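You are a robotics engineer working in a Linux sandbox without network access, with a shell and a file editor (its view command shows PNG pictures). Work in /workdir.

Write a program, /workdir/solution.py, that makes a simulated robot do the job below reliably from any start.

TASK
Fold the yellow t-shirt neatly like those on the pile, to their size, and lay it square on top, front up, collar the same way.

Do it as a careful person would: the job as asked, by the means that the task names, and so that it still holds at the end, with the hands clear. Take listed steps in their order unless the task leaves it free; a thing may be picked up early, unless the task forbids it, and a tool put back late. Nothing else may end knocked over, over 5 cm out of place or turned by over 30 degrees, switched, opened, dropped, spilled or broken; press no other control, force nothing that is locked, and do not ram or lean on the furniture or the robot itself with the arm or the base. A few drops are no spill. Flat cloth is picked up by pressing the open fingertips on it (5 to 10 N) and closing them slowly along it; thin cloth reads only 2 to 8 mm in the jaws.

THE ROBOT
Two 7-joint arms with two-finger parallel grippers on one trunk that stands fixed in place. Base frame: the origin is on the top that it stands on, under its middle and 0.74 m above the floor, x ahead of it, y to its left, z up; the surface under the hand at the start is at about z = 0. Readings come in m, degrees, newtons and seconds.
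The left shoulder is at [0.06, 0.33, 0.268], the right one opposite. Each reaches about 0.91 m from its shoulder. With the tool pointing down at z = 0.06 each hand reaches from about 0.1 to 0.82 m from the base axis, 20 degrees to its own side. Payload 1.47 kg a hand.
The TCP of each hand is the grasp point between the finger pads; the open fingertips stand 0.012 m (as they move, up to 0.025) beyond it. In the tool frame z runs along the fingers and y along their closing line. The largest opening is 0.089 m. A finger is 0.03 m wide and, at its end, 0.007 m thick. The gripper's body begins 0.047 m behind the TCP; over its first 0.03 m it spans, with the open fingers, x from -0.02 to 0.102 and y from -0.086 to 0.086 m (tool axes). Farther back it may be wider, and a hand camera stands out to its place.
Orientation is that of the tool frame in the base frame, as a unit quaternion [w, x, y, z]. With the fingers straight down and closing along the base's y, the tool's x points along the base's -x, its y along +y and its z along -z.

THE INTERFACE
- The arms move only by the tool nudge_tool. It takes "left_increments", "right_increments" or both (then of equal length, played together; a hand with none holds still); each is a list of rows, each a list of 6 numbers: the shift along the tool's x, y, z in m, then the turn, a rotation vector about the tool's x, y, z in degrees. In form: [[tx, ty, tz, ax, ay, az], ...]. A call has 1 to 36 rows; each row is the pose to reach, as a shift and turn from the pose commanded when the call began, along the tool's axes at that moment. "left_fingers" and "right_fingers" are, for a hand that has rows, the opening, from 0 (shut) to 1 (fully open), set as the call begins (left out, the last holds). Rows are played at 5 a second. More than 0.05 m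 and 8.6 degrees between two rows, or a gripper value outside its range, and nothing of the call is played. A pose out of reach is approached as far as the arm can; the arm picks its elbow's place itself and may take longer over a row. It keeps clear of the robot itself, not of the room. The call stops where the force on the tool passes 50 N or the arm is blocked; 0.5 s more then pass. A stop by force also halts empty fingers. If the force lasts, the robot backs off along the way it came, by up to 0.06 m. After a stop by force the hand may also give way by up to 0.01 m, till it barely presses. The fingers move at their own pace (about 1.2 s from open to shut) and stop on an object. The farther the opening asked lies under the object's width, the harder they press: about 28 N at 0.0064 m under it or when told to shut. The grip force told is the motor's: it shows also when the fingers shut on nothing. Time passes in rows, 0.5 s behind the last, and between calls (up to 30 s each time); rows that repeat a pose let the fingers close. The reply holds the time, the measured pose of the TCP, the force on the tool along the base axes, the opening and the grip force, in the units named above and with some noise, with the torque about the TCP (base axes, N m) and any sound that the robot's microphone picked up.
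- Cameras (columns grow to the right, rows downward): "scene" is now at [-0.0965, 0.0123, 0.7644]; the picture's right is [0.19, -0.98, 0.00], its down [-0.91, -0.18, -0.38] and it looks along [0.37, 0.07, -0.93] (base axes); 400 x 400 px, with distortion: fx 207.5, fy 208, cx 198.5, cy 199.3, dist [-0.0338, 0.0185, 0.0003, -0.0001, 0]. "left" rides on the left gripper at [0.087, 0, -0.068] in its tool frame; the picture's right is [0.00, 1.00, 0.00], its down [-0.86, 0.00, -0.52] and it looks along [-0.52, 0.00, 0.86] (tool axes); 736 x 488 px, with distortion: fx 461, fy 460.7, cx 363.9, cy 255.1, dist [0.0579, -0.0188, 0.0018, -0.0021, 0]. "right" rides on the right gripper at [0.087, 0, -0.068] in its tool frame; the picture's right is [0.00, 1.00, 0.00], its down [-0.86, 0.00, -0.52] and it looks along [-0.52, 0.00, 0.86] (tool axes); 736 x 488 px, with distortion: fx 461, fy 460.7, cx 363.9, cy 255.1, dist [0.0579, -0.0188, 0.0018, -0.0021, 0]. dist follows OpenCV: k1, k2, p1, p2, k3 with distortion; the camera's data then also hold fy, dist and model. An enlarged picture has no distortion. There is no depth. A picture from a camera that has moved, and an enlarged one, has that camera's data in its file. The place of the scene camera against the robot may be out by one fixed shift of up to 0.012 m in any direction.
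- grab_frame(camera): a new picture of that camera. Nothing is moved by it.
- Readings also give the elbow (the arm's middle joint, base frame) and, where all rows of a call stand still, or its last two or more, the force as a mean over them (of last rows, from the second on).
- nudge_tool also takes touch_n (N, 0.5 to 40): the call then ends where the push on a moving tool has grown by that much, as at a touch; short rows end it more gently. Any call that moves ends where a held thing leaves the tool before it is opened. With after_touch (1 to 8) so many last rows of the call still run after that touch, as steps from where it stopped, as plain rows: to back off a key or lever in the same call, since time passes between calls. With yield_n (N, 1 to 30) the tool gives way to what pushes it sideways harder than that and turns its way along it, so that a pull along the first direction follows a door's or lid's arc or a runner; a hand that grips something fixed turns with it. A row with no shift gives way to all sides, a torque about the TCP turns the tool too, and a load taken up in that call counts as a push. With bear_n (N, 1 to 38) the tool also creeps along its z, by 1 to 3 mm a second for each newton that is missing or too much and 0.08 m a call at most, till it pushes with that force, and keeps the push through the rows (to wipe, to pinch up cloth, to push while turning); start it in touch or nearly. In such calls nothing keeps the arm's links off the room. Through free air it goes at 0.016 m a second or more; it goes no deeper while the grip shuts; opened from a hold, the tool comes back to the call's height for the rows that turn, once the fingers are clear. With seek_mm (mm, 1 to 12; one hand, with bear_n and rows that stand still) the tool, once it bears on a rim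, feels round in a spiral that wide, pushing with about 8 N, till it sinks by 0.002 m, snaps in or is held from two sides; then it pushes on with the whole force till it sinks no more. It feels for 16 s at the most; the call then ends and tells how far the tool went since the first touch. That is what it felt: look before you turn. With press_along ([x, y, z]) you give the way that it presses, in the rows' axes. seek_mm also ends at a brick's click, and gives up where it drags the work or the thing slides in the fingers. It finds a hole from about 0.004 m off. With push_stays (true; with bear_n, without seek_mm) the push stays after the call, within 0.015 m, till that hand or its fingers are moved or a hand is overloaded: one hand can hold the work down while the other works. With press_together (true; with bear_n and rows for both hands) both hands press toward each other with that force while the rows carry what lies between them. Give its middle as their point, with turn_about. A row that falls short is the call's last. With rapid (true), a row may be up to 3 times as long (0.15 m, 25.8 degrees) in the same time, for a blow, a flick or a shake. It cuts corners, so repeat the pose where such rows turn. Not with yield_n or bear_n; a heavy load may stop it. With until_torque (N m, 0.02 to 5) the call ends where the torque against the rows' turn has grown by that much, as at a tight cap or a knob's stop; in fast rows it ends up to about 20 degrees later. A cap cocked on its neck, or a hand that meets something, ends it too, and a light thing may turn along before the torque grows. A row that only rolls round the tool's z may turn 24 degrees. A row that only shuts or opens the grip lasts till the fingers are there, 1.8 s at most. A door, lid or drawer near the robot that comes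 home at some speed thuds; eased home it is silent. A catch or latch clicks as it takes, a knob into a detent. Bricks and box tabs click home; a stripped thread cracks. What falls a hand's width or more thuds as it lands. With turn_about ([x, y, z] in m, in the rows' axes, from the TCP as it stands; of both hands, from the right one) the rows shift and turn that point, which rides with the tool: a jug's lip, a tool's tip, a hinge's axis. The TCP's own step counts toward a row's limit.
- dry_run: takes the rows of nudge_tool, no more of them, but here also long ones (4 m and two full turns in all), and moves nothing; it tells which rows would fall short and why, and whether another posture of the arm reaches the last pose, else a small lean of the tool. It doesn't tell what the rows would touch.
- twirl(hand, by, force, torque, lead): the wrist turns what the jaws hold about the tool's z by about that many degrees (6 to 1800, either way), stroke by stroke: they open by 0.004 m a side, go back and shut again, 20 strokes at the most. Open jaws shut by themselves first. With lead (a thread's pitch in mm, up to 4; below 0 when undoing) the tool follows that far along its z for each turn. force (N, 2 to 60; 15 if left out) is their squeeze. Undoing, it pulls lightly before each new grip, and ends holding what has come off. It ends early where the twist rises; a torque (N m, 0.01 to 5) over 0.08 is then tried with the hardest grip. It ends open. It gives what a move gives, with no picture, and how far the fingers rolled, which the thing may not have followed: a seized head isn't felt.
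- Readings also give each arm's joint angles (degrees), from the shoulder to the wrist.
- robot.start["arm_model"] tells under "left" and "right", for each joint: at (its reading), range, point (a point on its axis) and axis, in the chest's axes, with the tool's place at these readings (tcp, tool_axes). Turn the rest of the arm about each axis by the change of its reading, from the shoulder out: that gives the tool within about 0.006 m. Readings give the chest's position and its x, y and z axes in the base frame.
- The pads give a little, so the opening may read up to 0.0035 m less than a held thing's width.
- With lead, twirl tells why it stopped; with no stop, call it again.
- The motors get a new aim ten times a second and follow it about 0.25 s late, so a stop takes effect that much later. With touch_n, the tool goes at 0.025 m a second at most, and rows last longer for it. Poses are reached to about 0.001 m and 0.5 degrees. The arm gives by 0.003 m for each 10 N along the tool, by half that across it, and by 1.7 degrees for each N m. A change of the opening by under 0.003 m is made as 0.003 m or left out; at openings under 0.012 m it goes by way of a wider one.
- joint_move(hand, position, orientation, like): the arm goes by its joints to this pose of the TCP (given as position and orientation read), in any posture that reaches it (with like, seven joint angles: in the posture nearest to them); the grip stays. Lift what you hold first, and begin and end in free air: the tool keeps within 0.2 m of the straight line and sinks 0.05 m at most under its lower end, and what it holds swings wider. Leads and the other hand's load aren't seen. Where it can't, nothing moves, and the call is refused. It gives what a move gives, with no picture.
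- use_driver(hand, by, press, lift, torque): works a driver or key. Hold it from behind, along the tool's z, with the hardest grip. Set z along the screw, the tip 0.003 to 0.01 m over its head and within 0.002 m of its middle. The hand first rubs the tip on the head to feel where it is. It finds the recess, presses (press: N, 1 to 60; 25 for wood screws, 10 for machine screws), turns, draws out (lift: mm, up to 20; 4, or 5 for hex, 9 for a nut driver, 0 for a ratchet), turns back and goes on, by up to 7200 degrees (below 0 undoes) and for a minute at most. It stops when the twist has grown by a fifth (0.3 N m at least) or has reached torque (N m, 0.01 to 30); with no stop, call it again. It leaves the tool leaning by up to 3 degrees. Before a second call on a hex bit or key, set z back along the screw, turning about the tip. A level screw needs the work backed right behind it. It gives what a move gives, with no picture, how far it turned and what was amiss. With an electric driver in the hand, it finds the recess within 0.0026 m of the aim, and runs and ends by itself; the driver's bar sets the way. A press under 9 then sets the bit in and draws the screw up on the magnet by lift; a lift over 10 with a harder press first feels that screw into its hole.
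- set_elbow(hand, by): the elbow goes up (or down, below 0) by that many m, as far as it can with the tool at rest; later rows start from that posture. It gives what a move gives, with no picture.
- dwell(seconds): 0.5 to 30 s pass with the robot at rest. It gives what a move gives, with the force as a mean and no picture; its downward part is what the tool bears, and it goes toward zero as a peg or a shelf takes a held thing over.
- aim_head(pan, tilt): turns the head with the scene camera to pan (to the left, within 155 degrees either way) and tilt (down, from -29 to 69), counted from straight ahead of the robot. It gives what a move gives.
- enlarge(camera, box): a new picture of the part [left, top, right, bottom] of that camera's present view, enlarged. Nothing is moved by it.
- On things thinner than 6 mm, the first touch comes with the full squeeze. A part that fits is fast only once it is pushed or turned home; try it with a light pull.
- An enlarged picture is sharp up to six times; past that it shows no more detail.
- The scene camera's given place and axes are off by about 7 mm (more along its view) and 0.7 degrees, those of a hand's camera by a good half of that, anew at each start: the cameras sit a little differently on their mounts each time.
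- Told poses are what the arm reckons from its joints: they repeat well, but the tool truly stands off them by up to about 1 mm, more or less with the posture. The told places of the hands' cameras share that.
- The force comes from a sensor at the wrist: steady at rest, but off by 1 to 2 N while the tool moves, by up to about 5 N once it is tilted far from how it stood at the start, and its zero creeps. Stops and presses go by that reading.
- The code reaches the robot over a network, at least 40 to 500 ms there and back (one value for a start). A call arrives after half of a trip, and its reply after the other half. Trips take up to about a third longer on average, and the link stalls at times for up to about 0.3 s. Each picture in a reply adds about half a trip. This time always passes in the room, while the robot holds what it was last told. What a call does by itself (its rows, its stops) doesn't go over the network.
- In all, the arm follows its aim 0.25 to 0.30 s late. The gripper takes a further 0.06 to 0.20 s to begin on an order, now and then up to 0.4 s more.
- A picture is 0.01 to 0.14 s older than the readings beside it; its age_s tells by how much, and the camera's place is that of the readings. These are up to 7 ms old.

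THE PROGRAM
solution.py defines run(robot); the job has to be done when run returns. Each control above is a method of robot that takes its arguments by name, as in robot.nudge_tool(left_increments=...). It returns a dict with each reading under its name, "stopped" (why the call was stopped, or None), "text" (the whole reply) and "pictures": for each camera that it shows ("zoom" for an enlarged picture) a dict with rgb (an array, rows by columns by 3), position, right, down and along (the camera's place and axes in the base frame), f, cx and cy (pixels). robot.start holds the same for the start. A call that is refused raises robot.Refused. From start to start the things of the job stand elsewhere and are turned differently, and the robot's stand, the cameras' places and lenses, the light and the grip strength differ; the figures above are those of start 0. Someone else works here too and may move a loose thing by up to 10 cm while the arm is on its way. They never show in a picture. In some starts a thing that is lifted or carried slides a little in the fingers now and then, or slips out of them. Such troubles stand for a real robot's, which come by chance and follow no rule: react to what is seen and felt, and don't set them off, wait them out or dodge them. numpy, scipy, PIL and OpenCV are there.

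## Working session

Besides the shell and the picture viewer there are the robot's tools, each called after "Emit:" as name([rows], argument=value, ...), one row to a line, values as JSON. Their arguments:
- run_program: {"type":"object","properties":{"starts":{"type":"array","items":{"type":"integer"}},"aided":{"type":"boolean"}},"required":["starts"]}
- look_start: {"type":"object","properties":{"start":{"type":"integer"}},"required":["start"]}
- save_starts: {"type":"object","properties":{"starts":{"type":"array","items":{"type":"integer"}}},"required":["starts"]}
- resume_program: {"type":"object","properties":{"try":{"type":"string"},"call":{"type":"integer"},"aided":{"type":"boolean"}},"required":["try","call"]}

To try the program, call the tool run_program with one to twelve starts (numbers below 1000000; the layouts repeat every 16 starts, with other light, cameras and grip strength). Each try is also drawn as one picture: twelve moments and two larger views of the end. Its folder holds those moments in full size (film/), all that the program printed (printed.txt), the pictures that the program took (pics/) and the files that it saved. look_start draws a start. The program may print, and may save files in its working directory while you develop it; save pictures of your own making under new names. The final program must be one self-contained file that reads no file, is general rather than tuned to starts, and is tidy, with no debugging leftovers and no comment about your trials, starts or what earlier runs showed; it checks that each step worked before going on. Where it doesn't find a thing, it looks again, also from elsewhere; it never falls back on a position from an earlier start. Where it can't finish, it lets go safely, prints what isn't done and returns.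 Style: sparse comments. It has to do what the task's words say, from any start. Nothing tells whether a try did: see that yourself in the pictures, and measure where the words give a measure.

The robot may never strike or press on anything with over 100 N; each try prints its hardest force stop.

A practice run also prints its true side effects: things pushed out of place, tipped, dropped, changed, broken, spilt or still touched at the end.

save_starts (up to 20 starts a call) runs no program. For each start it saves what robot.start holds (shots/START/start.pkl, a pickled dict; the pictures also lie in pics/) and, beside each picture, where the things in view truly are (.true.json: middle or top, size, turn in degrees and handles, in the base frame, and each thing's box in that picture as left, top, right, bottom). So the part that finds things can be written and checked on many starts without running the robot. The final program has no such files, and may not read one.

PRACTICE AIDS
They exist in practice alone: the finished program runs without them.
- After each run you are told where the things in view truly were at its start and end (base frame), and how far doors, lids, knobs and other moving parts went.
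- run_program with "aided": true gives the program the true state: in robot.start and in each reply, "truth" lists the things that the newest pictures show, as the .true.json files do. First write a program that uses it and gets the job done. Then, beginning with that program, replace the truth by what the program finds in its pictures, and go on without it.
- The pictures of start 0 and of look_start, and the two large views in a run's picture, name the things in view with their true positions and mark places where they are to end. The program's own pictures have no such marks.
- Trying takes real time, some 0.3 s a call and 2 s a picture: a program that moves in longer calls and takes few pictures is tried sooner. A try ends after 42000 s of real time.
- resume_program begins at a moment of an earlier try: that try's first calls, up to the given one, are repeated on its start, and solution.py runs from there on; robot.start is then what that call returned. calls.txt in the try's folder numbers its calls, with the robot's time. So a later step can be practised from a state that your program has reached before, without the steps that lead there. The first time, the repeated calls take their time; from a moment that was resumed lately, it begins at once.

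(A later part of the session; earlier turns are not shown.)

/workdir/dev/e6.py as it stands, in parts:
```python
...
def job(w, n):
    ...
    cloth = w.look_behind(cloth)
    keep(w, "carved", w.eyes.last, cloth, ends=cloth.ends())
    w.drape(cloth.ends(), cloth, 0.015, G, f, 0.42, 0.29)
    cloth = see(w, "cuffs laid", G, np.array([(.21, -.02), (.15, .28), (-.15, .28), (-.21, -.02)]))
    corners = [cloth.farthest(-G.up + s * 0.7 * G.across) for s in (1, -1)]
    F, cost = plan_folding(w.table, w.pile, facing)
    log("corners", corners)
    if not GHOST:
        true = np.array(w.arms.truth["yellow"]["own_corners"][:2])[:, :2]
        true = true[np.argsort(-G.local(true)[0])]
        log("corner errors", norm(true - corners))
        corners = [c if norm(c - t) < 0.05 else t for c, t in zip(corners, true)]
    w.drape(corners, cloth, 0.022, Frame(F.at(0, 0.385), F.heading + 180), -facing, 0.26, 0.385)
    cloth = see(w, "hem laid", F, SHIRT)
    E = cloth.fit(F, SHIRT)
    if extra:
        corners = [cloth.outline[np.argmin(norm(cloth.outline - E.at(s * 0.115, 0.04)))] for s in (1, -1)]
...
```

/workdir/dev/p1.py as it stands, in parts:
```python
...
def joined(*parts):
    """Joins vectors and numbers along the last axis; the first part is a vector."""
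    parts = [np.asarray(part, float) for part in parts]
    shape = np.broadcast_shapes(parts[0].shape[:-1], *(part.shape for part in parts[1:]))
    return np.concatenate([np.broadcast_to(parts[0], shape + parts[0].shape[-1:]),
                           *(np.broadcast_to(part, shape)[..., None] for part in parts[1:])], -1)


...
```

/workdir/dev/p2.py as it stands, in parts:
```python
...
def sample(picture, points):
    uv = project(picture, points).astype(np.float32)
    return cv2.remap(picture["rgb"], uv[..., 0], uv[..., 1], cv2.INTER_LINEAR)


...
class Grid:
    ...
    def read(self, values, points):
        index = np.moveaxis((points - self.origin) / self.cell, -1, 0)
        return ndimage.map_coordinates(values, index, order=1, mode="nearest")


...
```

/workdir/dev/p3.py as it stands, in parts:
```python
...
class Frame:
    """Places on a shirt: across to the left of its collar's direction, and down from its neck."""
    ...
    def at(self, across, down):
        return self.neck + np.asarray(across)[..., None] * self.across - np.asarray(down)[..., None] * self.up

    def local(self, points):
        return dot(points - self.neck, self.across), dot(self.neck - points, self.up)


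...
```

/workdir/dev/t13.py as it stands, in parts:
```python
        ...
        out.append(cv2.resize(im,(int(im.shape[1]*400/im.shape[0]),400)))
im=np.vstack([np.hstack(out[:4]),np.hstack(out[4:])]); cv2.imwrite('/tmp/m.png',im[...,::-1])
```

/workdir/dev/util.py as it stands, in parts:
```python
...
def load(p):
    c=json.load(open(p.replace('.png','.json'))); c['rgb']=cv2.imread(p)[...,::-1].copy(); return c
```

Emit:
run_program(starts=[0,1,2,3,4,5,6,7,10,11,13,15], aided=true)

```text
start 0: the program ran to its end; ended at 214 s after 114 calls; force stops 0; side effects: none; picture: runs/011_start0/film.png
truly, at the start (base frame, m): yellow t-shirt middle [0.257, 0.192, 0.031], its own corners (two of the hem, then the upper outer ends) [[0.227, 0.175, 0.008], [0.254, 0.173, 0.001], [0.329, 0.116, 0.001], [0.214, 0.286, 0.002]], the middle of its top edge [0.297, 0.216, 0.002], 21% lying open; folded blue t-shirt middle [0.219, -0.158, 0.031], turned -90.0 degrees; folded green t-shirt middle [0.229, -0.155, 0.01], turned -92.0 degrees
truly, at the end (base frame, m): yellow t-shirt middle [0.245, -0.144, 0.055], its own corners (two of the hem, then the upper outer ends) [[0.357, -0.05, 0.002], [0.366, -0.18, 0.003], [0.198, -0.239, 0.054], [0.183, -0.089, 0.051]], the middle of its top edge [0.317, -0.144, 0.067], 25% lying open; folded blue t-shirt middle [0.219, -0.158, 0.031], turned -90.0 degrees; folded green t-shirt middle [0.229, -0.155, 0.01], turned -92.0 degrees
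done

start 1: the program ran to its end; ended at 193 s after 117 calls; force stops 0; side effects: none; picture: runs/011_start1/film.png
truly, at the start (base frame, m): yellow t-shirt middle [0.288, 0.033, 0.031], its own corners (two of the hem, then the upper outer ends) [[0.314, 0.054, 0.008], [0.288, 0.052, 0.001], [0.205, 0.096, 0.001], [0.346, -0.053, 0.002]], the middle of its top edge [0.252, 0.003, 0.002], 21% lying open; folded blue t-shirt middle [0.286, 0.284, 0.031], turned 76.0 degrees; folded green t-shirt middle [0.276, 0.284, 0.01], turned 73.0 degrees
truly, at the end (base frame, m): yellow t-shirt middle [0.277, 0.289, 0.059], its own corners (two of the hem, then the upper outer ends) [[0.184, 0.264, 0.044], [0.177, 0.358, 0.037], [0.341, 0.276, 0.072], [0.348, 0.272, 0.069]], the middle of its top edge [0.236, 0.291, 0.091], 25% lying open; folded blue t-shirt middle [0.286, 0.284, 0.031], turned 76.0 degrees; folded green t-shirt middle [0.276, 0.284, 0.01], turned 73.0 degrees
done

start 2: the program ran to its end; ended at 217 s after 128 calls; force stops 0; side effects: none; picture: runs/011_start2/film.png
truly, at the start (base frame, m): yellow t-shirt middle [0.373, 0.003, 0.031], its own corners (two of the hem, then the upper outer ends) [[0.407, 0.001, 0.008], [0.386, 0.017, 0.001], [0.353, 0.105, 0.001], [0.358, -0.1, 0.002]], the middle of its top edge [0.326, 0.004, 0.002], 21% lying open; folded blue t-shirt middle [0.302, 0.289, 0.031], turned 74.0 degrees; folded green t-shirt middle [0.293, 0.288, 0.01], turned 71.0 degrees
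truly, at the end (base frame, m): yellow t-shirt middle [0.263, 0.295, 0.057], its own corners (two of the hem, then the upper outer ends) [[0.179, 0.307, 0.006], [0.172, 0.383, 0.017], [0.271, 0.267, 0.062], [0.307, 0.279, 0.054]], the middle of its top edge [0.241, 0.304, 0.076], 24% lying open; folded blue t-shirt middle [0.302, 0.289, 0.031], turned 74.0 degrees; folded green t-shirt middle [0.293, 0.288, 0.01], turned 71.0 degrees
done

start 3: the program ran to its end; ended at 200 s after 110 calls; force stops 0; side effects: none; picture: runs/011_start3/film.png
truly, at the start (base frame, m): yellow t-shirt middle [0.288, -0.124, 0.031], its own corners (two of the hem, then the upper outer ends) [[0.322, -0.119, 0.008], [0.298, -0.108, 0.001], [0.247, -0.029, 0.001], [0.297, -0.228, 0.002]], the middle of its top edge [0.242, -0.133, 0.002], 22% lying open; folded blue t-shirt middle [0.342, 0.227, 0.031], turned 113.0 degrees; folded green t-shirt middle [0.334, 0.22, 0.01], turned 111.0 degrees
truly, at the end (base frame, m): yellow t-shirt middle [0.36, -0.073, 0.011], its own corners (two of the hem, then the upper outer ends) [[0.186, -0.066, 0.038], [0.189, 0.044, 0.016], [0.464, -0.085, 0.017], [0.478, -0.046, 0.025]], the middle of its top edge [0.553, -0.111, 0.002], 42% lying open; folded blue t-shirt middle [0.342, 0.227, 0.031], turned 113.0 degrees; folded green t-shirt middle [0.334, 0.22, 0.01], turned 111.0 degrees
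failed the cloth is not in the fingers

start 4: the program ran to its end; ended at 217 s after 105 calls; force stops 0; side effects: none; picture: runs/011_start4/film.png
truly, at the start (base frame, m): yellow t-shirt middle [0.245, -0.019, 0.031], its own corners (two of the hem, then the upper outer ends) [[0.275, -0.003, 0.008], [0.249, 0.0, 0.001], [0.176, 0.059, 0.001], [0.285, -0.114, 0.002]], the middle of its top edge [0.204, -0.041, 0.002], 21% lying open; folded blue t-shirt middle [0.313, 0.312, 0.031], turned 93.0 degrees; folded green t-shirt middle [0.302, 0.307, 0.01], turned 90.0 degrees
truly, at the end (base frame, m): yellow t-shirt middle [0.379, -0.072, 0.011], its own corners (two of the hem, then the upper outer ends) [[0.232, -0.053, 0.016], [0.202, 0.04, 0.018], [0.502, -0.111, 0.014], [0.496, -0.077, 0.04]], the middle of its top edge [0.569, -0.113, 0.019], 41% lying open; folded blue t-shirt middle [0.313, 0.312, 0.031], turned 93.0 degrees; folded green t-shirt middle [0.302, 0.307, 0.01], turned 90.0 degrees
failed the cloth is not in the fingers

start 5: the program ran to its end; ended at 188 s after 112 calls; force stops 0; side effects: none; picture: runs/011_start5/film.png
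truly, at the start (base frame, m): yellow t-shirt middle [0.357, 0.056, 0.031], its own corners (two of the hem, then the upper outer ends) [[0.39, 0.064, 0.008], [0.366, 0.074, 0.001], [0.31, 0.149, 0.001], [0.373, -0.046, 0.002]], the middle of its top edge [0.312, 0.045, 0.002], 21% lying open; folded blue t-shirt middle [0.325, 0.365, 0.031], turned 119.0 degrees; folded green t-shirt middle [0.319, 0.36, 0.01], turned 117.0 degrees
truly, at the end (base frame, m): yellow t-shirt middle [0.334, -0.058, 0.008], its own corners (two of the hem, then the upper outer ends) [[0.086, -0.136, 0.007], [0.15, 0.072, 0.026], [0.413, 0.003, 0.01], [0.36, -0.187, 0.001]], the middle of its top edge [0.528, -0.089, 0.002], 64% lying open; folded blue t-shirt middle [0.325, 0.365, 0.031], turned 119.0 degrees; folded green t-shirt middle [0.319, 0.36, 0.01], turned 117.0 degrees
failed a hand fell short by 0.16 m: stopped in row 3 (right hand): the arm was blocked (upper arm on something outside); the commanded pose is now the measured one

start 6: the program ran to its end; ended at 100 s after 52 calls; force stops 0; side effects: none; picture: runs/011_start6/film.png
truly, at the start (base frame, m): yellow t-shirt middle [0.294, -0.147, 0.031], its own corners (two of the hem, then the upper outer ends) [[0.282, -0.179, 0.008], [0.304, -0.163, 0.001], [0.397, -0.156, 0.001], [0.199, -0.104, 0.002]], the middle of its top edge [0.308, -0.102, 0.002], 21% lying open; folded blue t-shirt middle [0.412, -0.389, 0.031], turned -59.0 degrees; folded green t-shirt middle [0.419, -0.382, 0.01], turned -62.0 degrees
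truly, at the end (base frame, m): yellow t-shirt middle [0.385, -0.163, 0.027], its own corners (two of the hem, then the upper outer ends) [[0.268, -0.16, 0.002], [0.315, -0.122, 0.002], [0.42, -0.039, 0.001], [0.454, -0.237, 0.001]], the middle of its top edge [0.411, -0.211, 0.002], 24% lying open; folded blue t-shirt middle [0.412, -0.389, 0.031], turned -59.0 degrees; folded green t-shirt middle [0.419, -0.382, 0.01], turned -62.0 degrees
failed the cloth is not in the fingers

start 7: the program ran to its end; ended at 201 s after 108 calls; force stops 0; side effects: none; picture: runs/011_start7/film.png
truly, at the start (base frame, m): yellow t-shirt middle [0.196, -0.092, 0.031], its own corners (two of the hem, then the upper outer ends) [[0.176, -0.12, 0.008], [0.201, -0.11, 0.001], [0.293, -0.129, 0.001], [0.116, -0.026, 0.002]], the middle of its top edge [0.222, -0.053, 0.002], 21% lying open; folded blue t-shirt middle [0.377, -0.327, 0.031], turned -27.0 degrees; folded green t-shirt middle [0.376, -0.313, 0.01], turned -29.0 degrees
truly, at the end (base frame, m): yellow t-shirt middle [0.377, -0.31, 0.053], its own corners (two of the hem, then the upper outer ends) [[0.334, -0.164, 0.014], [0.48, -0.285, 0.047], [0.383, -0.385, 0.048], [0.376, -0.324, 0.054]], the middle of its top edge [0.403, -0.299, 0.082], 28% lying open; folded blue t-shirt middle [0.377, -0.328, 0.031], turned -27.0 degrees; folded green t-shirt middle [0.376, -0.314, 0.01], turned -30.0 degrees
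done

start 10: the program ran to its end; ended at 98 s after 61 calls; force stops 0; side effects: none; picture: runs/011_start10/film.png
truly, at the start (base frame, m): yellow t-shirt middle [0.281, 0.013, 0.031], its own corners (two of the hem, then the upper outer ends) [[0.314, 0.023, 0.008], [0.288, 0.031, 0.001], [0.227, 0.102, 0.001], [0.304, -0.088, 0.002]], the middle of its top edge [0.237, -0.001, 0.002], 21% lying open; folded blue t-shirt middle [0.293, 0.267, 0.031], turned 109.0 degrees; folded green t-shirt middle [0.284, 0.257, 0.01], turned 106.0 degrees
truly, at the end (base frame, m): yellow t-shirt middle [0.291, -0.274, 0.008], its own corners (two of the hem, then the upper outer ends) [[0.489, -0.41, 0.005], [0.466, -0.18, 0.012], [0.23, -0.044, 0.005], [0.221, -0.495, 0.005]], the middle of its top edge [0.339, -0.264, 0.002], 55% lying open; folded blue t-shirt middle [0.293, 0.267, 0.031], turned 109.0 degrees; folded green t-shirt middle [0.284, 0.257, 0.01], turned 106.0 degrees
failed a hand fell short by 0.48 m: stopped in row 4 (left hand): the held thing left the tool; the commanded pose is now the measured one

start 11: the program ran to its end; ended at 237 s after 136 calls; force stops 0; side effects: none; picture: runs/011_start11/film.png
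truly, at the start (base frame, m): yellow t-shirt middle [0.306, -0.014, 0.031], its own corners (two of the hem, then the upper outer ends) [[0.339, -0.012, 0.008], [0.316, 0.002, 0.001], [0.272, 0.084, 0.001], [0.306, -0.118, 0.002]], the middle of its top edge [0.259, -0.019, 0.002], 22% lying open; folded blue t-shirt middle [0.301, 0.326, 0.031], turned 92.0 degrees; folded green t-shirt middle [0.291, 0.321, 0.01], turned 90.0 degrees
truly, at the end (base frame, m): yellow t-shirt middle [0.319, 0.321, 0.058], its own corners (two of the hem, then the upper outer ends) [[0.248, 0.293, 0.051], [0.287, 0.37, 0.059], [0.318, 0.319, 0.055], [0.354, 0.288, 0.055]], the middle of its top edge [0.212, 0.338, 0.052], 24% lying open; folded blue t-shirt middle [0.297, 0.335, 0.031], turned 95.0 degrees; folded green t-shirt middle [0.288, 0.324, 0.01], turned 91.0 degrees
done

start 13: the program ran to its end; ended at 262 s after 125 calls; force stops 0; side effects: none; picture: runs/011_start13/film.png
truly, at the start (base frame, m): yellow t-shirt middle [0.208, 0.156, 0.031], its own corners (two of the hem, then the upper outer ends) [[0.18, 0.137, 0.008], [0.207, 0.137, 0.001], [0.286, 0.086, 0.001], [0.158, 0.246, 0.002]], the middle of its top edge [0.247, 0.183, 0.002], 22% lying open; folded blue t-shirt middle [0.261, -0.158, 0.031], turned -90.0 degrees; folded green t-shirt middle [0.271, -0.154, 0.01], turned -92.0 degrees
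truly, at the end (base frame, m): yellow t-shirt middle [0.278, -0.164, 0.06], its own corners (two of the hem, then the upper outer ends) [[0.397, -0.1, 0.003], [0.388, -0.206, 0.018], [0.223, -0.25, 0.059], [0.231, -0.107, 0.062]], the middle of its top edge [0.337, -0.154, 0.079], 23% lying open; folded blue t-shirt middle [0.261, -0.158, 0.031], turned -90.0 degrees; folded green t-shirt middle [0.271, -0.154, 0.01], turned -92.0 degrees
done

start 15: the program ran to its end; ended at 261 s after 123 calls; force stops 0; side effects: none; picture: runs/011_start15/film.png
truly, at the start (base frame, m): yellow t-shirt middle [0.291, 0.259, 0.031], its own corners (two of the hem, then the upper outer ends) [[0.258, 0.25, 0.008], [0.283, 0.242, 0.001], [0.343, 0.17, 0.001], [0.27, 0.361, 0.002]], the middle of its top edge [0.336, 0.274, 0.002], 22% lying open; folded blue t-shirt middle [0.264, -0.048, 0.031], turned -74.0 degrees; folded green t-shirt middle [0.274, -0.036, 0.01], turned -77.0 degrees
truly, at the end (base frame, m): yellow t-shirt middle [0.208, -0.072, 0.06], its own corners (two of the hem, then the upper outer ends) [[0.26, 0.061, 0.017], [0.237, -0.107, 0.064], [0.213, -0.15, 0.058], [0.165, 0.022, 0.036]], the middle of its top edge [0.322, -0.048, 0.051], 28% lying open; folded blue t-shirt middle [0.264, -0.048, 0.031], turned -74.0 degrees; folded green t-shirt middle [0.274, -0.036, 0.01], turned -77.0 degrees
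done
```

```bash
cd /workdir; cat > dev/looks.py <<'E'
"""looks.py run starts... [-t tags] : montage of the kept pictures, one row a start"""
import sys,pickle,cv2,numpy as np
exec(''.join(open('/workdir/dev/'+f).read() for f in ('p1.py','p2.py')))
a=sys.argv[1:]; tags=None; W=250; out='/tmp/m.png'; cols=None
if '-w' in a: i=a.index('-w'); W=int(a[i+1]); del a[i:i+2]
if '-o' in a: i=a.index('-o'); out=a[i+1]; del a[i:i+2]
if '-c' in a: i=a.index('-c'); cols=int(a[i+1]); del a[i:i+2]
if '-t' in a: i=a.index('-t'); tags=a[i+1].split(','); del a[i:i+2]
rows=[]
for n in a[1:]:
    D=pickle.load(open(f'/workdir/runs/{a[0]}_start{n}/data.pkl','rb')); r=[]
    for L in D['looks']:
        if L['picture'] is None or (tags and not any(L['tag'].startswith(t) for t in tags)) or (not tags and L['tag'] in('start','carved')): continue
        im=cv2.resize(L['picture']['rgb'],(W,W),interpolation=cv2.INTER_AREA if W<400 else cv2.INTER_CUBIC)
        cv2.putText(im,f"{n} {L['tag']}",(3,14),0,0.5,(255,0,0),1); r.append(im)
    rows.append(r)
if cols:
    f=sum(rows,[]); rows=[f[i:i+cols] for i in range(0,len(f),cols)]
m=max(map(len,rows))
cv2.imwrite(out,np.vstack([np.hstack(r+[np.zeros((W,W,3),np.uint8)]*(m-len(r))) for r in rows])[...,::-1])
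E
python3 dev/looks.py 011 0 1 2 3 4 5 -w 220 -o /tmp/a.png; python3 dev/looks.py 011 6 7 10 11 13 15 -w 220 -o /tmp/b.png; for n in 0 1 2 3 4 5 6 7 10 11 13 15; do grep -E "^#" runs/011_start$n/log.txt | tail -1 | grep -oE "t=.*" | cut -c1-30; done
```

```text
t=212.9 real=3931 
t=193.0 real=3476 
t=217.1 real=3854 
t=198.7 real=3142 
t=215.3 real=3332 
t=187.9 real=3191 
t=98.8 real=1740 
t=199.8 real=3738 
t=97.6 real=1690 
t=236.0 real=4118 
t=260.9 real=4423 
t=259.7 real=4572 
```

View /tmp/a.png

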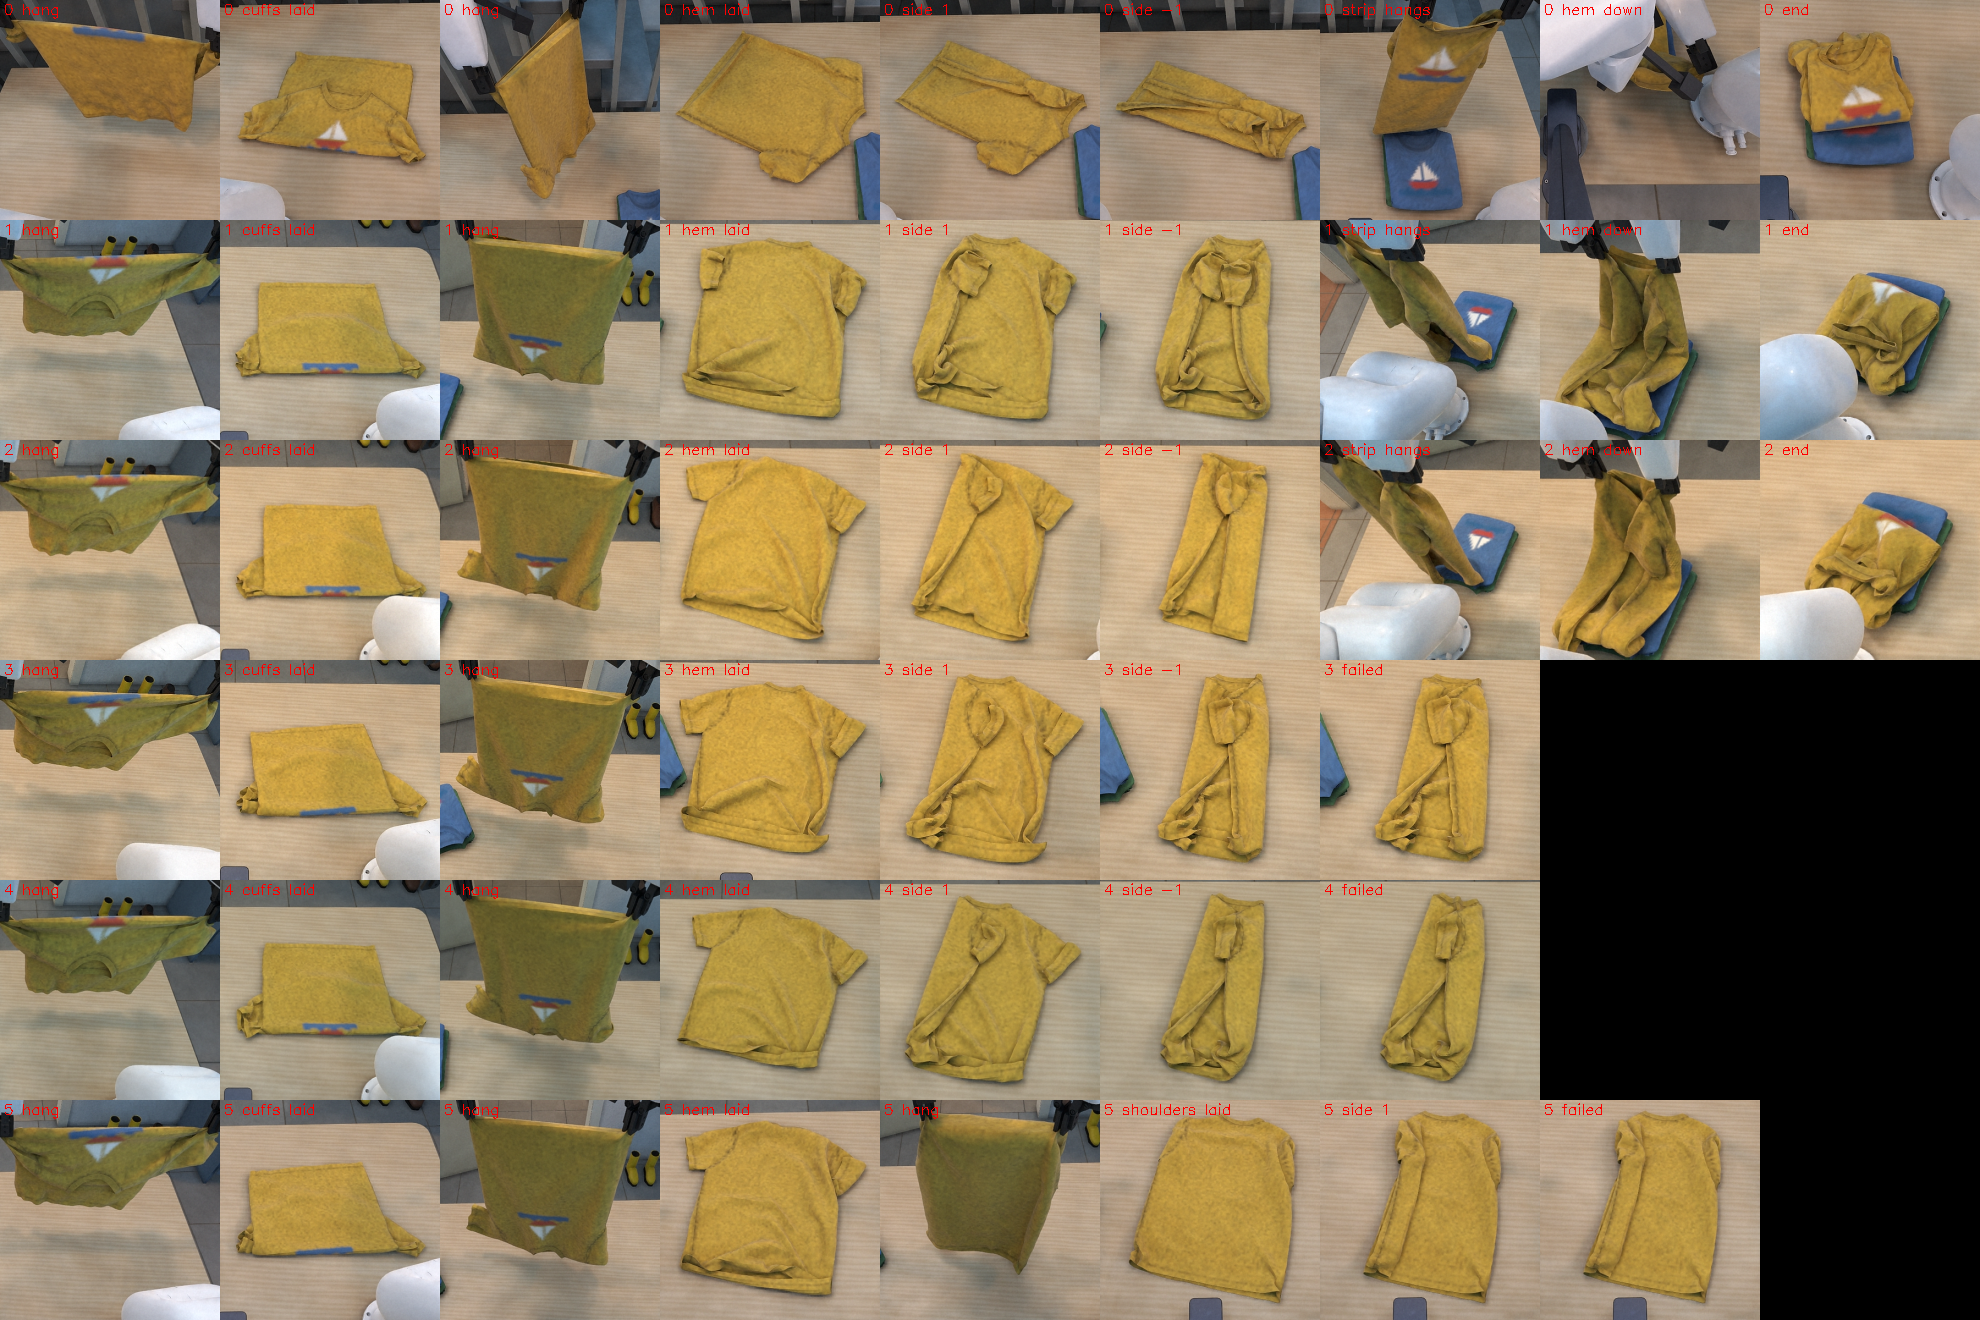

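View /tmp/b.png

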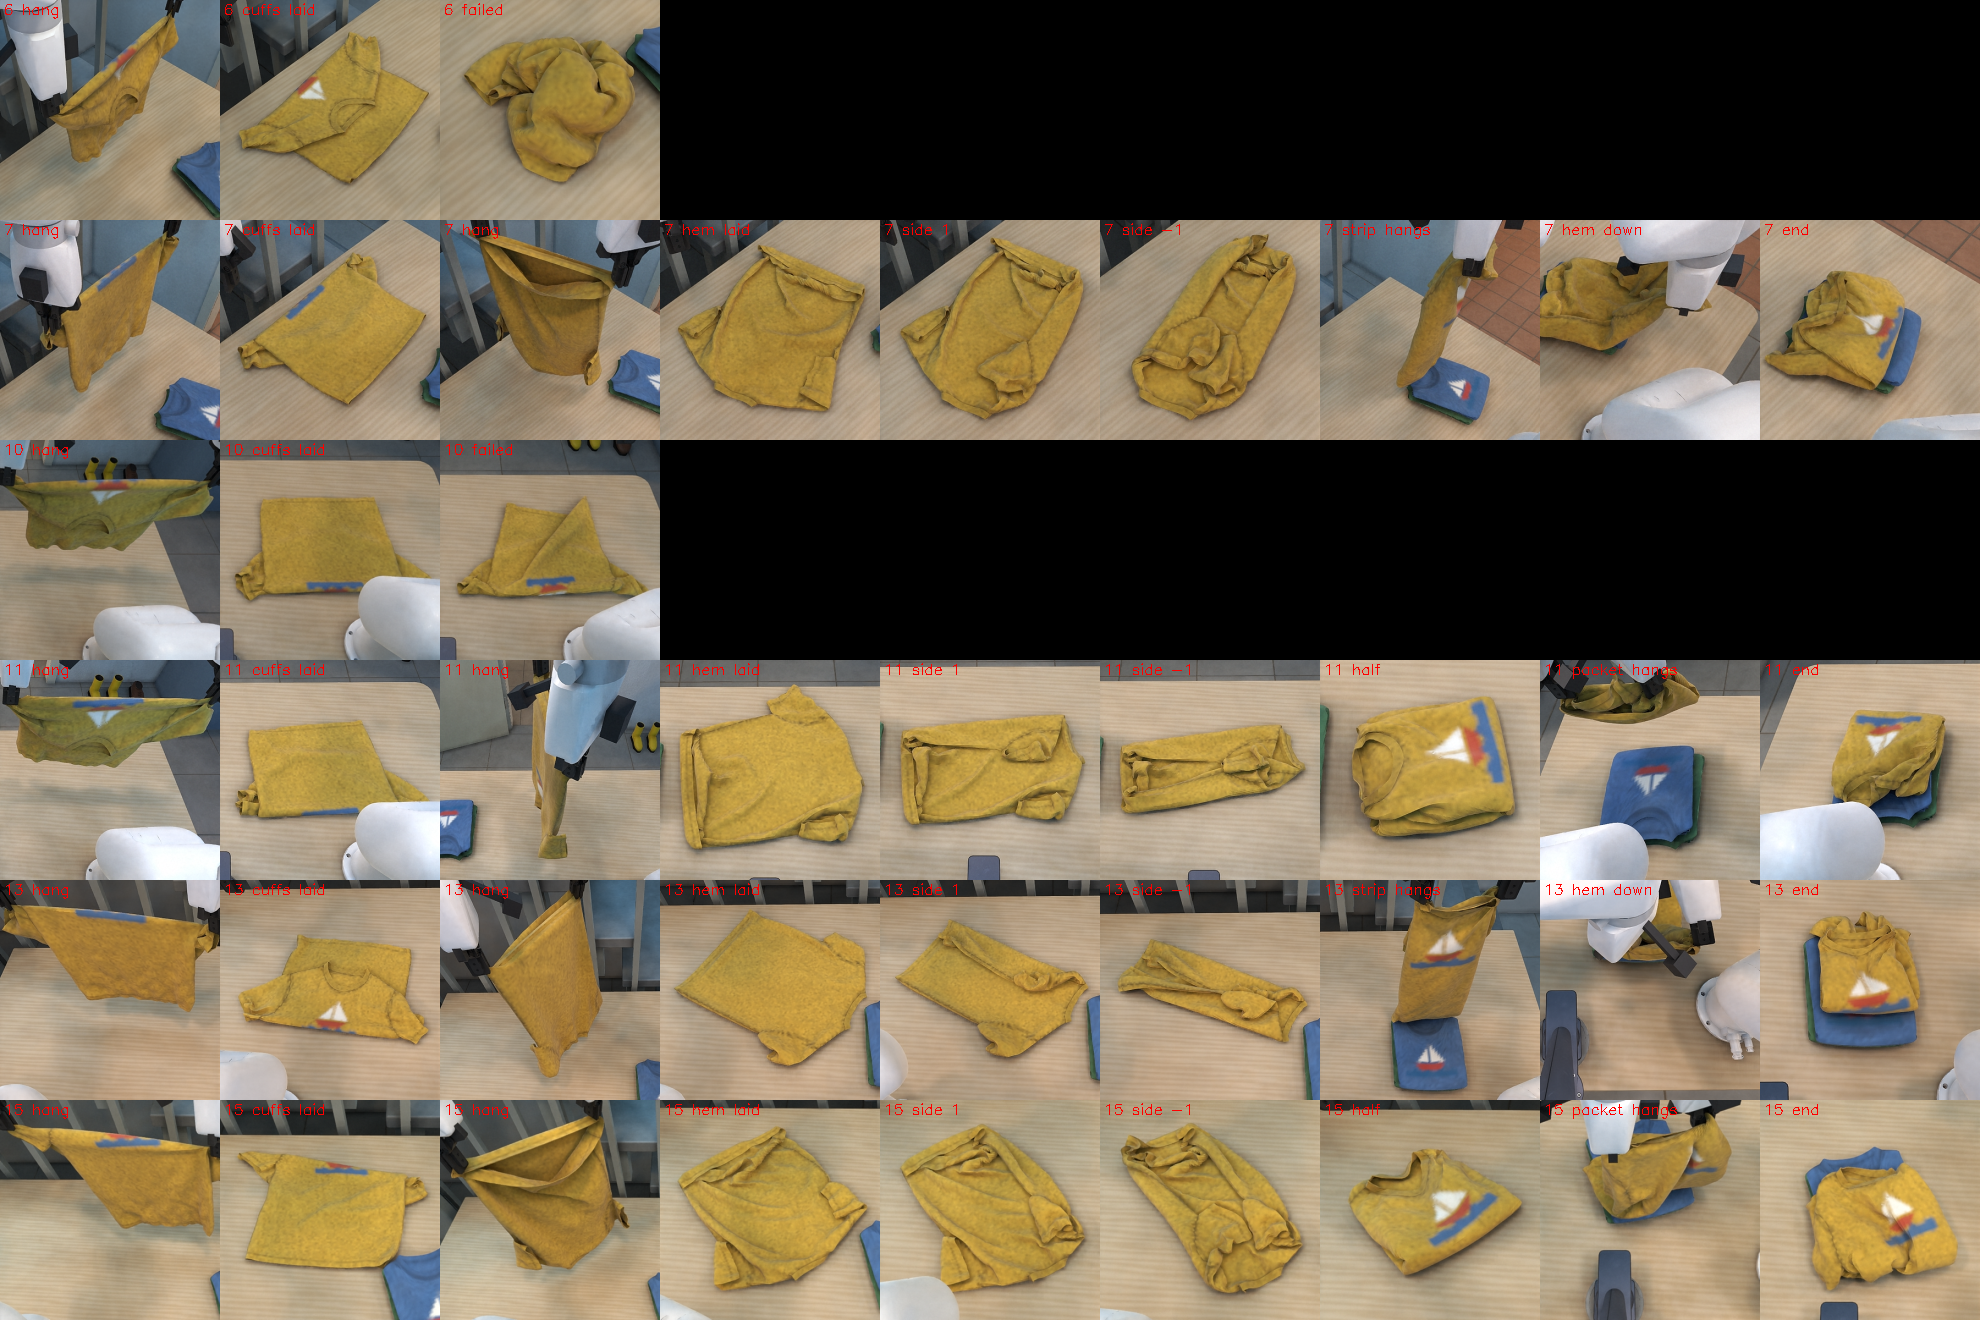

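```bash
cd /workdir; cat > dev/rect.py <<'E'
"""rect.py run 'start:tag' ... : top views in the shirt's frame, 5 cm ticks"""
import sys,pickle,cv2,numpy as np
exec(''.join(open('/workdir/dev/'+f).read() for f in ('p1.py','p2.py','p3.py')))
a=sys.argv[1:]; cols=4; S=480; out='/tmp/m.png'
if '-c' in a: i=a.index('-c'); cols=int(a[i+1]); del a[i:i+2]
if '-w' in a: i=a.index('-w'); S=int(a[i+1]); del a[i:i+2]
if '-o' in a: i=a.index('-o'); out=a[i+1]; del a[i:i+2]
ims=[]
for item in a[1:]:
  ns,tags=item.split(':')
  for n in ns.split(','):
    D=pickle.load(open(f'/workdir/runs/{a[0]}_start{n}/data.pkl','rb'))
    for L in D['looks']:
        if not any(L['tag'].startswith(t) for t in tags.split(',')) or L['picture'] is None: continue
        if L['tag'].startswith('end') or L['tag'].startswith('on pile'):
            F=Frame(*L['pile'][:2]); half=0.17; c=0.11; z=0.06
        elif L.get('frame') is None: continue
        else: F=Frame(*L['frame']); half=0.27; c=0.21; z=0.005
        t=np.linspace(-half,half,S); U,V=np.meshgrid(-t,t+c)
        im=sample(L['picture'],joined(F.at(U,V),z)).copy()
        px=lambda u,v:(int((half-u)/2/half*S),int((v-c+half)/2/half*S))
        for u in np.arange(-0.25,0.26,0.05):
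            for v in np.arange(-0.05,0.5,0.05): cv2.circle(im,px(u,v),1,(0,0,255),-1)
        cv2.drawMarker(im,px(0,0),(255,0,0),0,12)
        if z>0.01: cv2.rectangle(im,px(0.0945,-0.005),px(-0.0945,0.224),(255,0,0),1)
        Y=(L['truth'] or {}).get('yellow')
        if Y:
            for p in Y['own_corners']: cv2.circle(im,px(*F.local(np.array(p[:2]))),3,(0,150,0),-1)
        cv2.putText(im,f"{n} {L['tag']}",(3,14),0,0.5,(255,0,0),1); ims.append(im)
ims+=[0*ims[0]]*(-len(ims)%cols)
cv2.imwrite(out,np.vstack([np.hstack(ims[i:i+cols]) for i in range(0,len(ims),cols)])[...,::-1])
E
python3 dev/rect.py 011 "0,2,4:hem laid,side,end" "5:hem laid,shoulders,side" "4:cuffs" -w 480; grep -vE "^   [lr] " runs/011_start0/log.txt | cut -c1-170 | sed -n 8,200p
```

```text
#13 {'left_fingers': 1.0, 'right_fingers': 1.0} rows=3 t=22.7 real=72 
#14 {'left_fingers': 1.0, 'right_fingers': 1.0} rows=2 t=23.9 real=75 
#15 {'left_fingers': 1.0, 'right_fingers': 1.0} rows=4 t=25.4 real=78 
== start call 19 {'name': 'yellow t-shirt', 'centre': [0.257, 0.192, 0.031], 'corners': [[0.173, 0.156, 0.074], [0.344, 0.1, 0.002], [0.341, 0.255, 0.001], [0.148, 0.252,
plans [ 0.34 -0.04] -120.0 0.022261941197913394 [0.28 0.24] 170.0 -1 0.001545774062447271
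#20 {'left_fingers': 1.0} rows=3 t=33.0 real=106 
== carved call 21 {'name': 'yellow t-shirt', 'centre': [0.257, 0.192, 0.031], 'corners': [[0.173, 0.156, 0.074], [0.344, 0.1, 0.002], [0.341, 0.255, 0.001], [0.148, 0.252
       [0.149, 0.254]])}
#22 {'left_fingers': 0.34, 'right_fingers': 0.34} rows=3 t=35.4 real=114 
#23 {'left_fingers': 0.34, 'right_fingers': 0.34} rows=4 t=37.1 real=118 
#24 {'left_fingers': 0.34, 'right_fingers': 0.34} rows=5 t=38.9 real=123 
#25 {} rows=4 t=40.8 real=145 
#26 {'bear_n': 6} rows=3 t=42.1 real=192 
#27 {'bear_n': 6} rows=3 t=43.6 real=260 
#28 {'bear_n': 6, 'left_fingers': 0.0, 'right_fingers': 0.0} rows=1 t=45.9 real=387 
#29 {} rows=6 t=48.7 real=526 
#30 set_elbow left t=50.1 real=578 
#31 {} rows=9 t=52.6 real=703 
#32 set_elbow left t=54.4 real=776 
#33 {'touch_n': 2.5} rows=4 t=59.7 real=978 stopped in row 4 (right hand): the force on the tool changed by as much as was asked; the commanded pose now lies on the row's
== hang call 34 {'name': 'yellow t-shirt', 'centre': [0.423, 0.22, 0.282], 'corners': [[0.366, 0.013, 0.354], [0.382, -0.004, 0.356], [0.475, 0.421, 0.346], [0.451, 0.437
#35 {} rows=16 t=64.8 real=1157 
#36 {'left_fingers': 0.56, 'right_fingers': 0.56} rows=1 t=66.5 real=1204 
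#37 {} rows=7 t=68.6 real=1233 
#38 set_elbow left t=69.7 real=1235 
#39 {} rows=3 t=71.0 real=1239 
#40 {} rows=4 t=72.6 real=1244 
== cuffs laid call 43 {'name': 'yellow t-shirt', 'centre': [0.355, 0.226, 0.006], 'corners': [[0.237, 0.033, 0.004], [0.491, 0.058, 0.009], [0.534, 0.352, 0.008], [0.29, 
corners [array([0.498, 0.062]), array([0.545, 0.357])]
corner errors [0.008 0.015]
#44 {'left_fingers': 0.34, 'right_fingers': 0.34} rows=11 t=79.7 real=1267 
#45 {} rows=4 t=82.0 real=1306 
#46 {'bear_n': 6} rows=3 t=83.4 real=1342 
#47 {'bear_n': 6} rows=3 t=84.8 real=1377 
#48 {'bear_n': 6, 'left_fingers': 0.0, 'right_fingers': 0.0} rows=1 t=90.5 real=1561 
#49 {} rows=13 t=94.0 real=1663 
#50 {} rows=4 t=95.5 real=1708 
#51 {'touch_n': 2.5} rows=3 t=97.6 real=1759 stopped in row 3 (right hand): the force on the tool changed by as much as was asked; the commanded pose now lies on the row'
== hang call 52 {'name': 'yellow t-shirt', 'centre': [0.431, 0.113, 0.246], 'corners': [[0.259, 0.15, 0.107], [0.562, 0.004, 0.099], [0.59, 0.077, 0.131], [0.302, 0.215, 
#53 {} rows=2 t=99.1 real=1789 
#54 {} rows=6 t=101.2 real=1832 
#55 set_elbow left t=102.7 real=1861 
#56 {} rows=3 t=104.8 real=1902 
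#57 {} rows=4 t=106.5 real=1938 
#58 {} rows=5 t=108.2 real=1976 
#59 {'left_fingers': 0.56, 'right_fingers': 0.56} rows=1 t=110.6 real=2009 
#60 {} rows=18 t=115.2 real=2025 
== hem laid call 63 {'name': 'yellow t-shirt', 'centre': [0.441, 0.107, 0.005], 'corners': [[0.213, 0.058, 0.016], [0.545, -0.097, 0.007], [0.677, 0.239, 0.008], [0.398, 
fit [ 0.367 -0.085] -111.8399807231895
#64 {'right_fingers': 0.34, 'left_fingers': 0.34} rows=10 t=119.8 real=2040 
#65 {} rows=2 t=121.7 real=2072 
#66 {'bear_n': 6} rows=3 t=123.0 real=2107 
#67 {'bear_n': 6} rows=3 t=124.4 real=2141 
#68 {'bear_n': 6, 'right_fingers': 0.0, 'left_fingers': 0.0} rows=1 t=130.1 real=2316 
#69 {} rows=10 t=132.9 real=2408 
#70 {'right_fingers': 0.39, 'left_fingers': 0.39} rows=1 t=134.4 real=2463 
#71 {} rows=9 t=137.0 real=2494 
#72 {} rows=3 t=139.2 real=2500 
== side 1 call 75 {'name': 'yellow t-shirt', 'centre': [0.415, 0.116, 0.008], 'corners': [[0.212, 0.076, 0.016], [0.395, -0.104, 0.003], [0.607, 0.27, 0.003], [0.412, 0.3
#76 {'right_fingers': 0.34, 'left_fingers': 0.34} rows=6 t=142.1 real=2510 
#77 {'right_fingers': 0.34, 'left_fingers': 0.34} rows=6 t=144.1 real=2515 
#78 {'right_fingers': 0.34, 'left_fingers': 0.34} rows=15 t=147.8 real=2524 
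#79 {} rows=2 t=148.9 real=2534 
#80 {'bear_n': 6} rows=3 t=150.3 real=2562 
#81 {'bear_n': 6} rows=3 t=151.6 real=2596 
#82 {'bear_n': 6, 'right_fingers': 0.0, 'left_fingers': 0.0} rows=1 t=157.4 real=2807 
#83 {} rows=10 t=160.1 real=2917 
#84 {'right_fingers': 0.39, 'left_fingers': 0.39} rows=1 t=161.7 real=2976 
#85 {} rows=9 t=164.2 real=3014 
#86 {} rows=4 t=166.1 real=3019 
== side -1 call 89 {'name': 'yellow t-shirt', 'centre': [0.44, 0.107, 0.01], 'corners': [[0.309, -0.048, 0.013], [0.421, -0.094, 0.017], [0.597, 0.278, 0.003], [0.437, 0.
strip [ 0.36  -0.087] -112.31137603454935 0.13559638060170975
heads {'left': np.float64(-67.31137603454934), 'right': np.float64(-22.31137603454936)} -112.31137603454935
#90 {'left_fingers': 0.34, 'right_fingers': 0.34} rows=8 t=169.7 real=3031 
#91 {'left_fingers': 0.34, 'right_fingers': 0.34} rows=14 t=174.1 real=3043 
#92 {} rows=2 t=176.1 real=3075 
#93 {'bear_n': 6} rows=3 t=177.4 real=3110 
#94 {'bear_n': 6} rows=3 t=178.8 real=3147 
#95 {'bear_n': 6, 'left_fingers': 0.0, 'right_fingers': 0.0} rows=1 t=184.5 real=3335 
#96 {} rows=21 t=189.7 real=3452 
#97 {} rows=3 t=191.1 real=3480 
== strip hangs call 98 {'name': 'yellow t-shirt', 'centre': [0.313, -0.14, 0.255], 'corners': [[0.274, -0.21, 0.445], [0.333, -0.239, 0.044], [0.351, -0.056, 0.328], [0.3
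#99 {} rows=5 t=193.1 real=3528 
#100 set_elbow right t=194.2 real=3549 
#101 {} rows=4 t=196.5 real=3593 
   FAULTS [0.    0.001 0.    0.    0.    0.006 0.    0.    0.001]
#102 {} rows=2 t=197.6 real=3613 
== hem down call 103 {'name': 'yellow t-shirt', 'centre': [0.174, -0.141, 0.084], 'corners': [[0.059, -0.218, 0.203], [0.329, -0.241, 0.035], [0.346, -0.053, 0.003], [0.0
#104 {} rows=3 t=199.3 real=3646 
#105 {} rows=5 t=201.2 real=3686 
#106 set_elbow right t=202.2 real=3717 
#107 {} rows=7 t=204.6 real=3822 
#108 {'left_fingers': 0.45, 'right_fingers': 0.45} rows=1 t=206.1 real=3861 
#109 {} rows=3 t=207.6 real=3892 
#110 {} rows=8 t=210.1 real=3924 
#111 {} rows=3 t=211.6 real=3928 
#112 {} rows=3 t=212.9 real=3931 
== end call 114 {'name': 'yellow t-shirt', 'centre': [0.245, -0.144, 0.055], 'corners': [[0.155, -0.075, 0.064], [0.173, -0.238, 0.056], [0.354, -0.218, 0.044], [0.357, -
```

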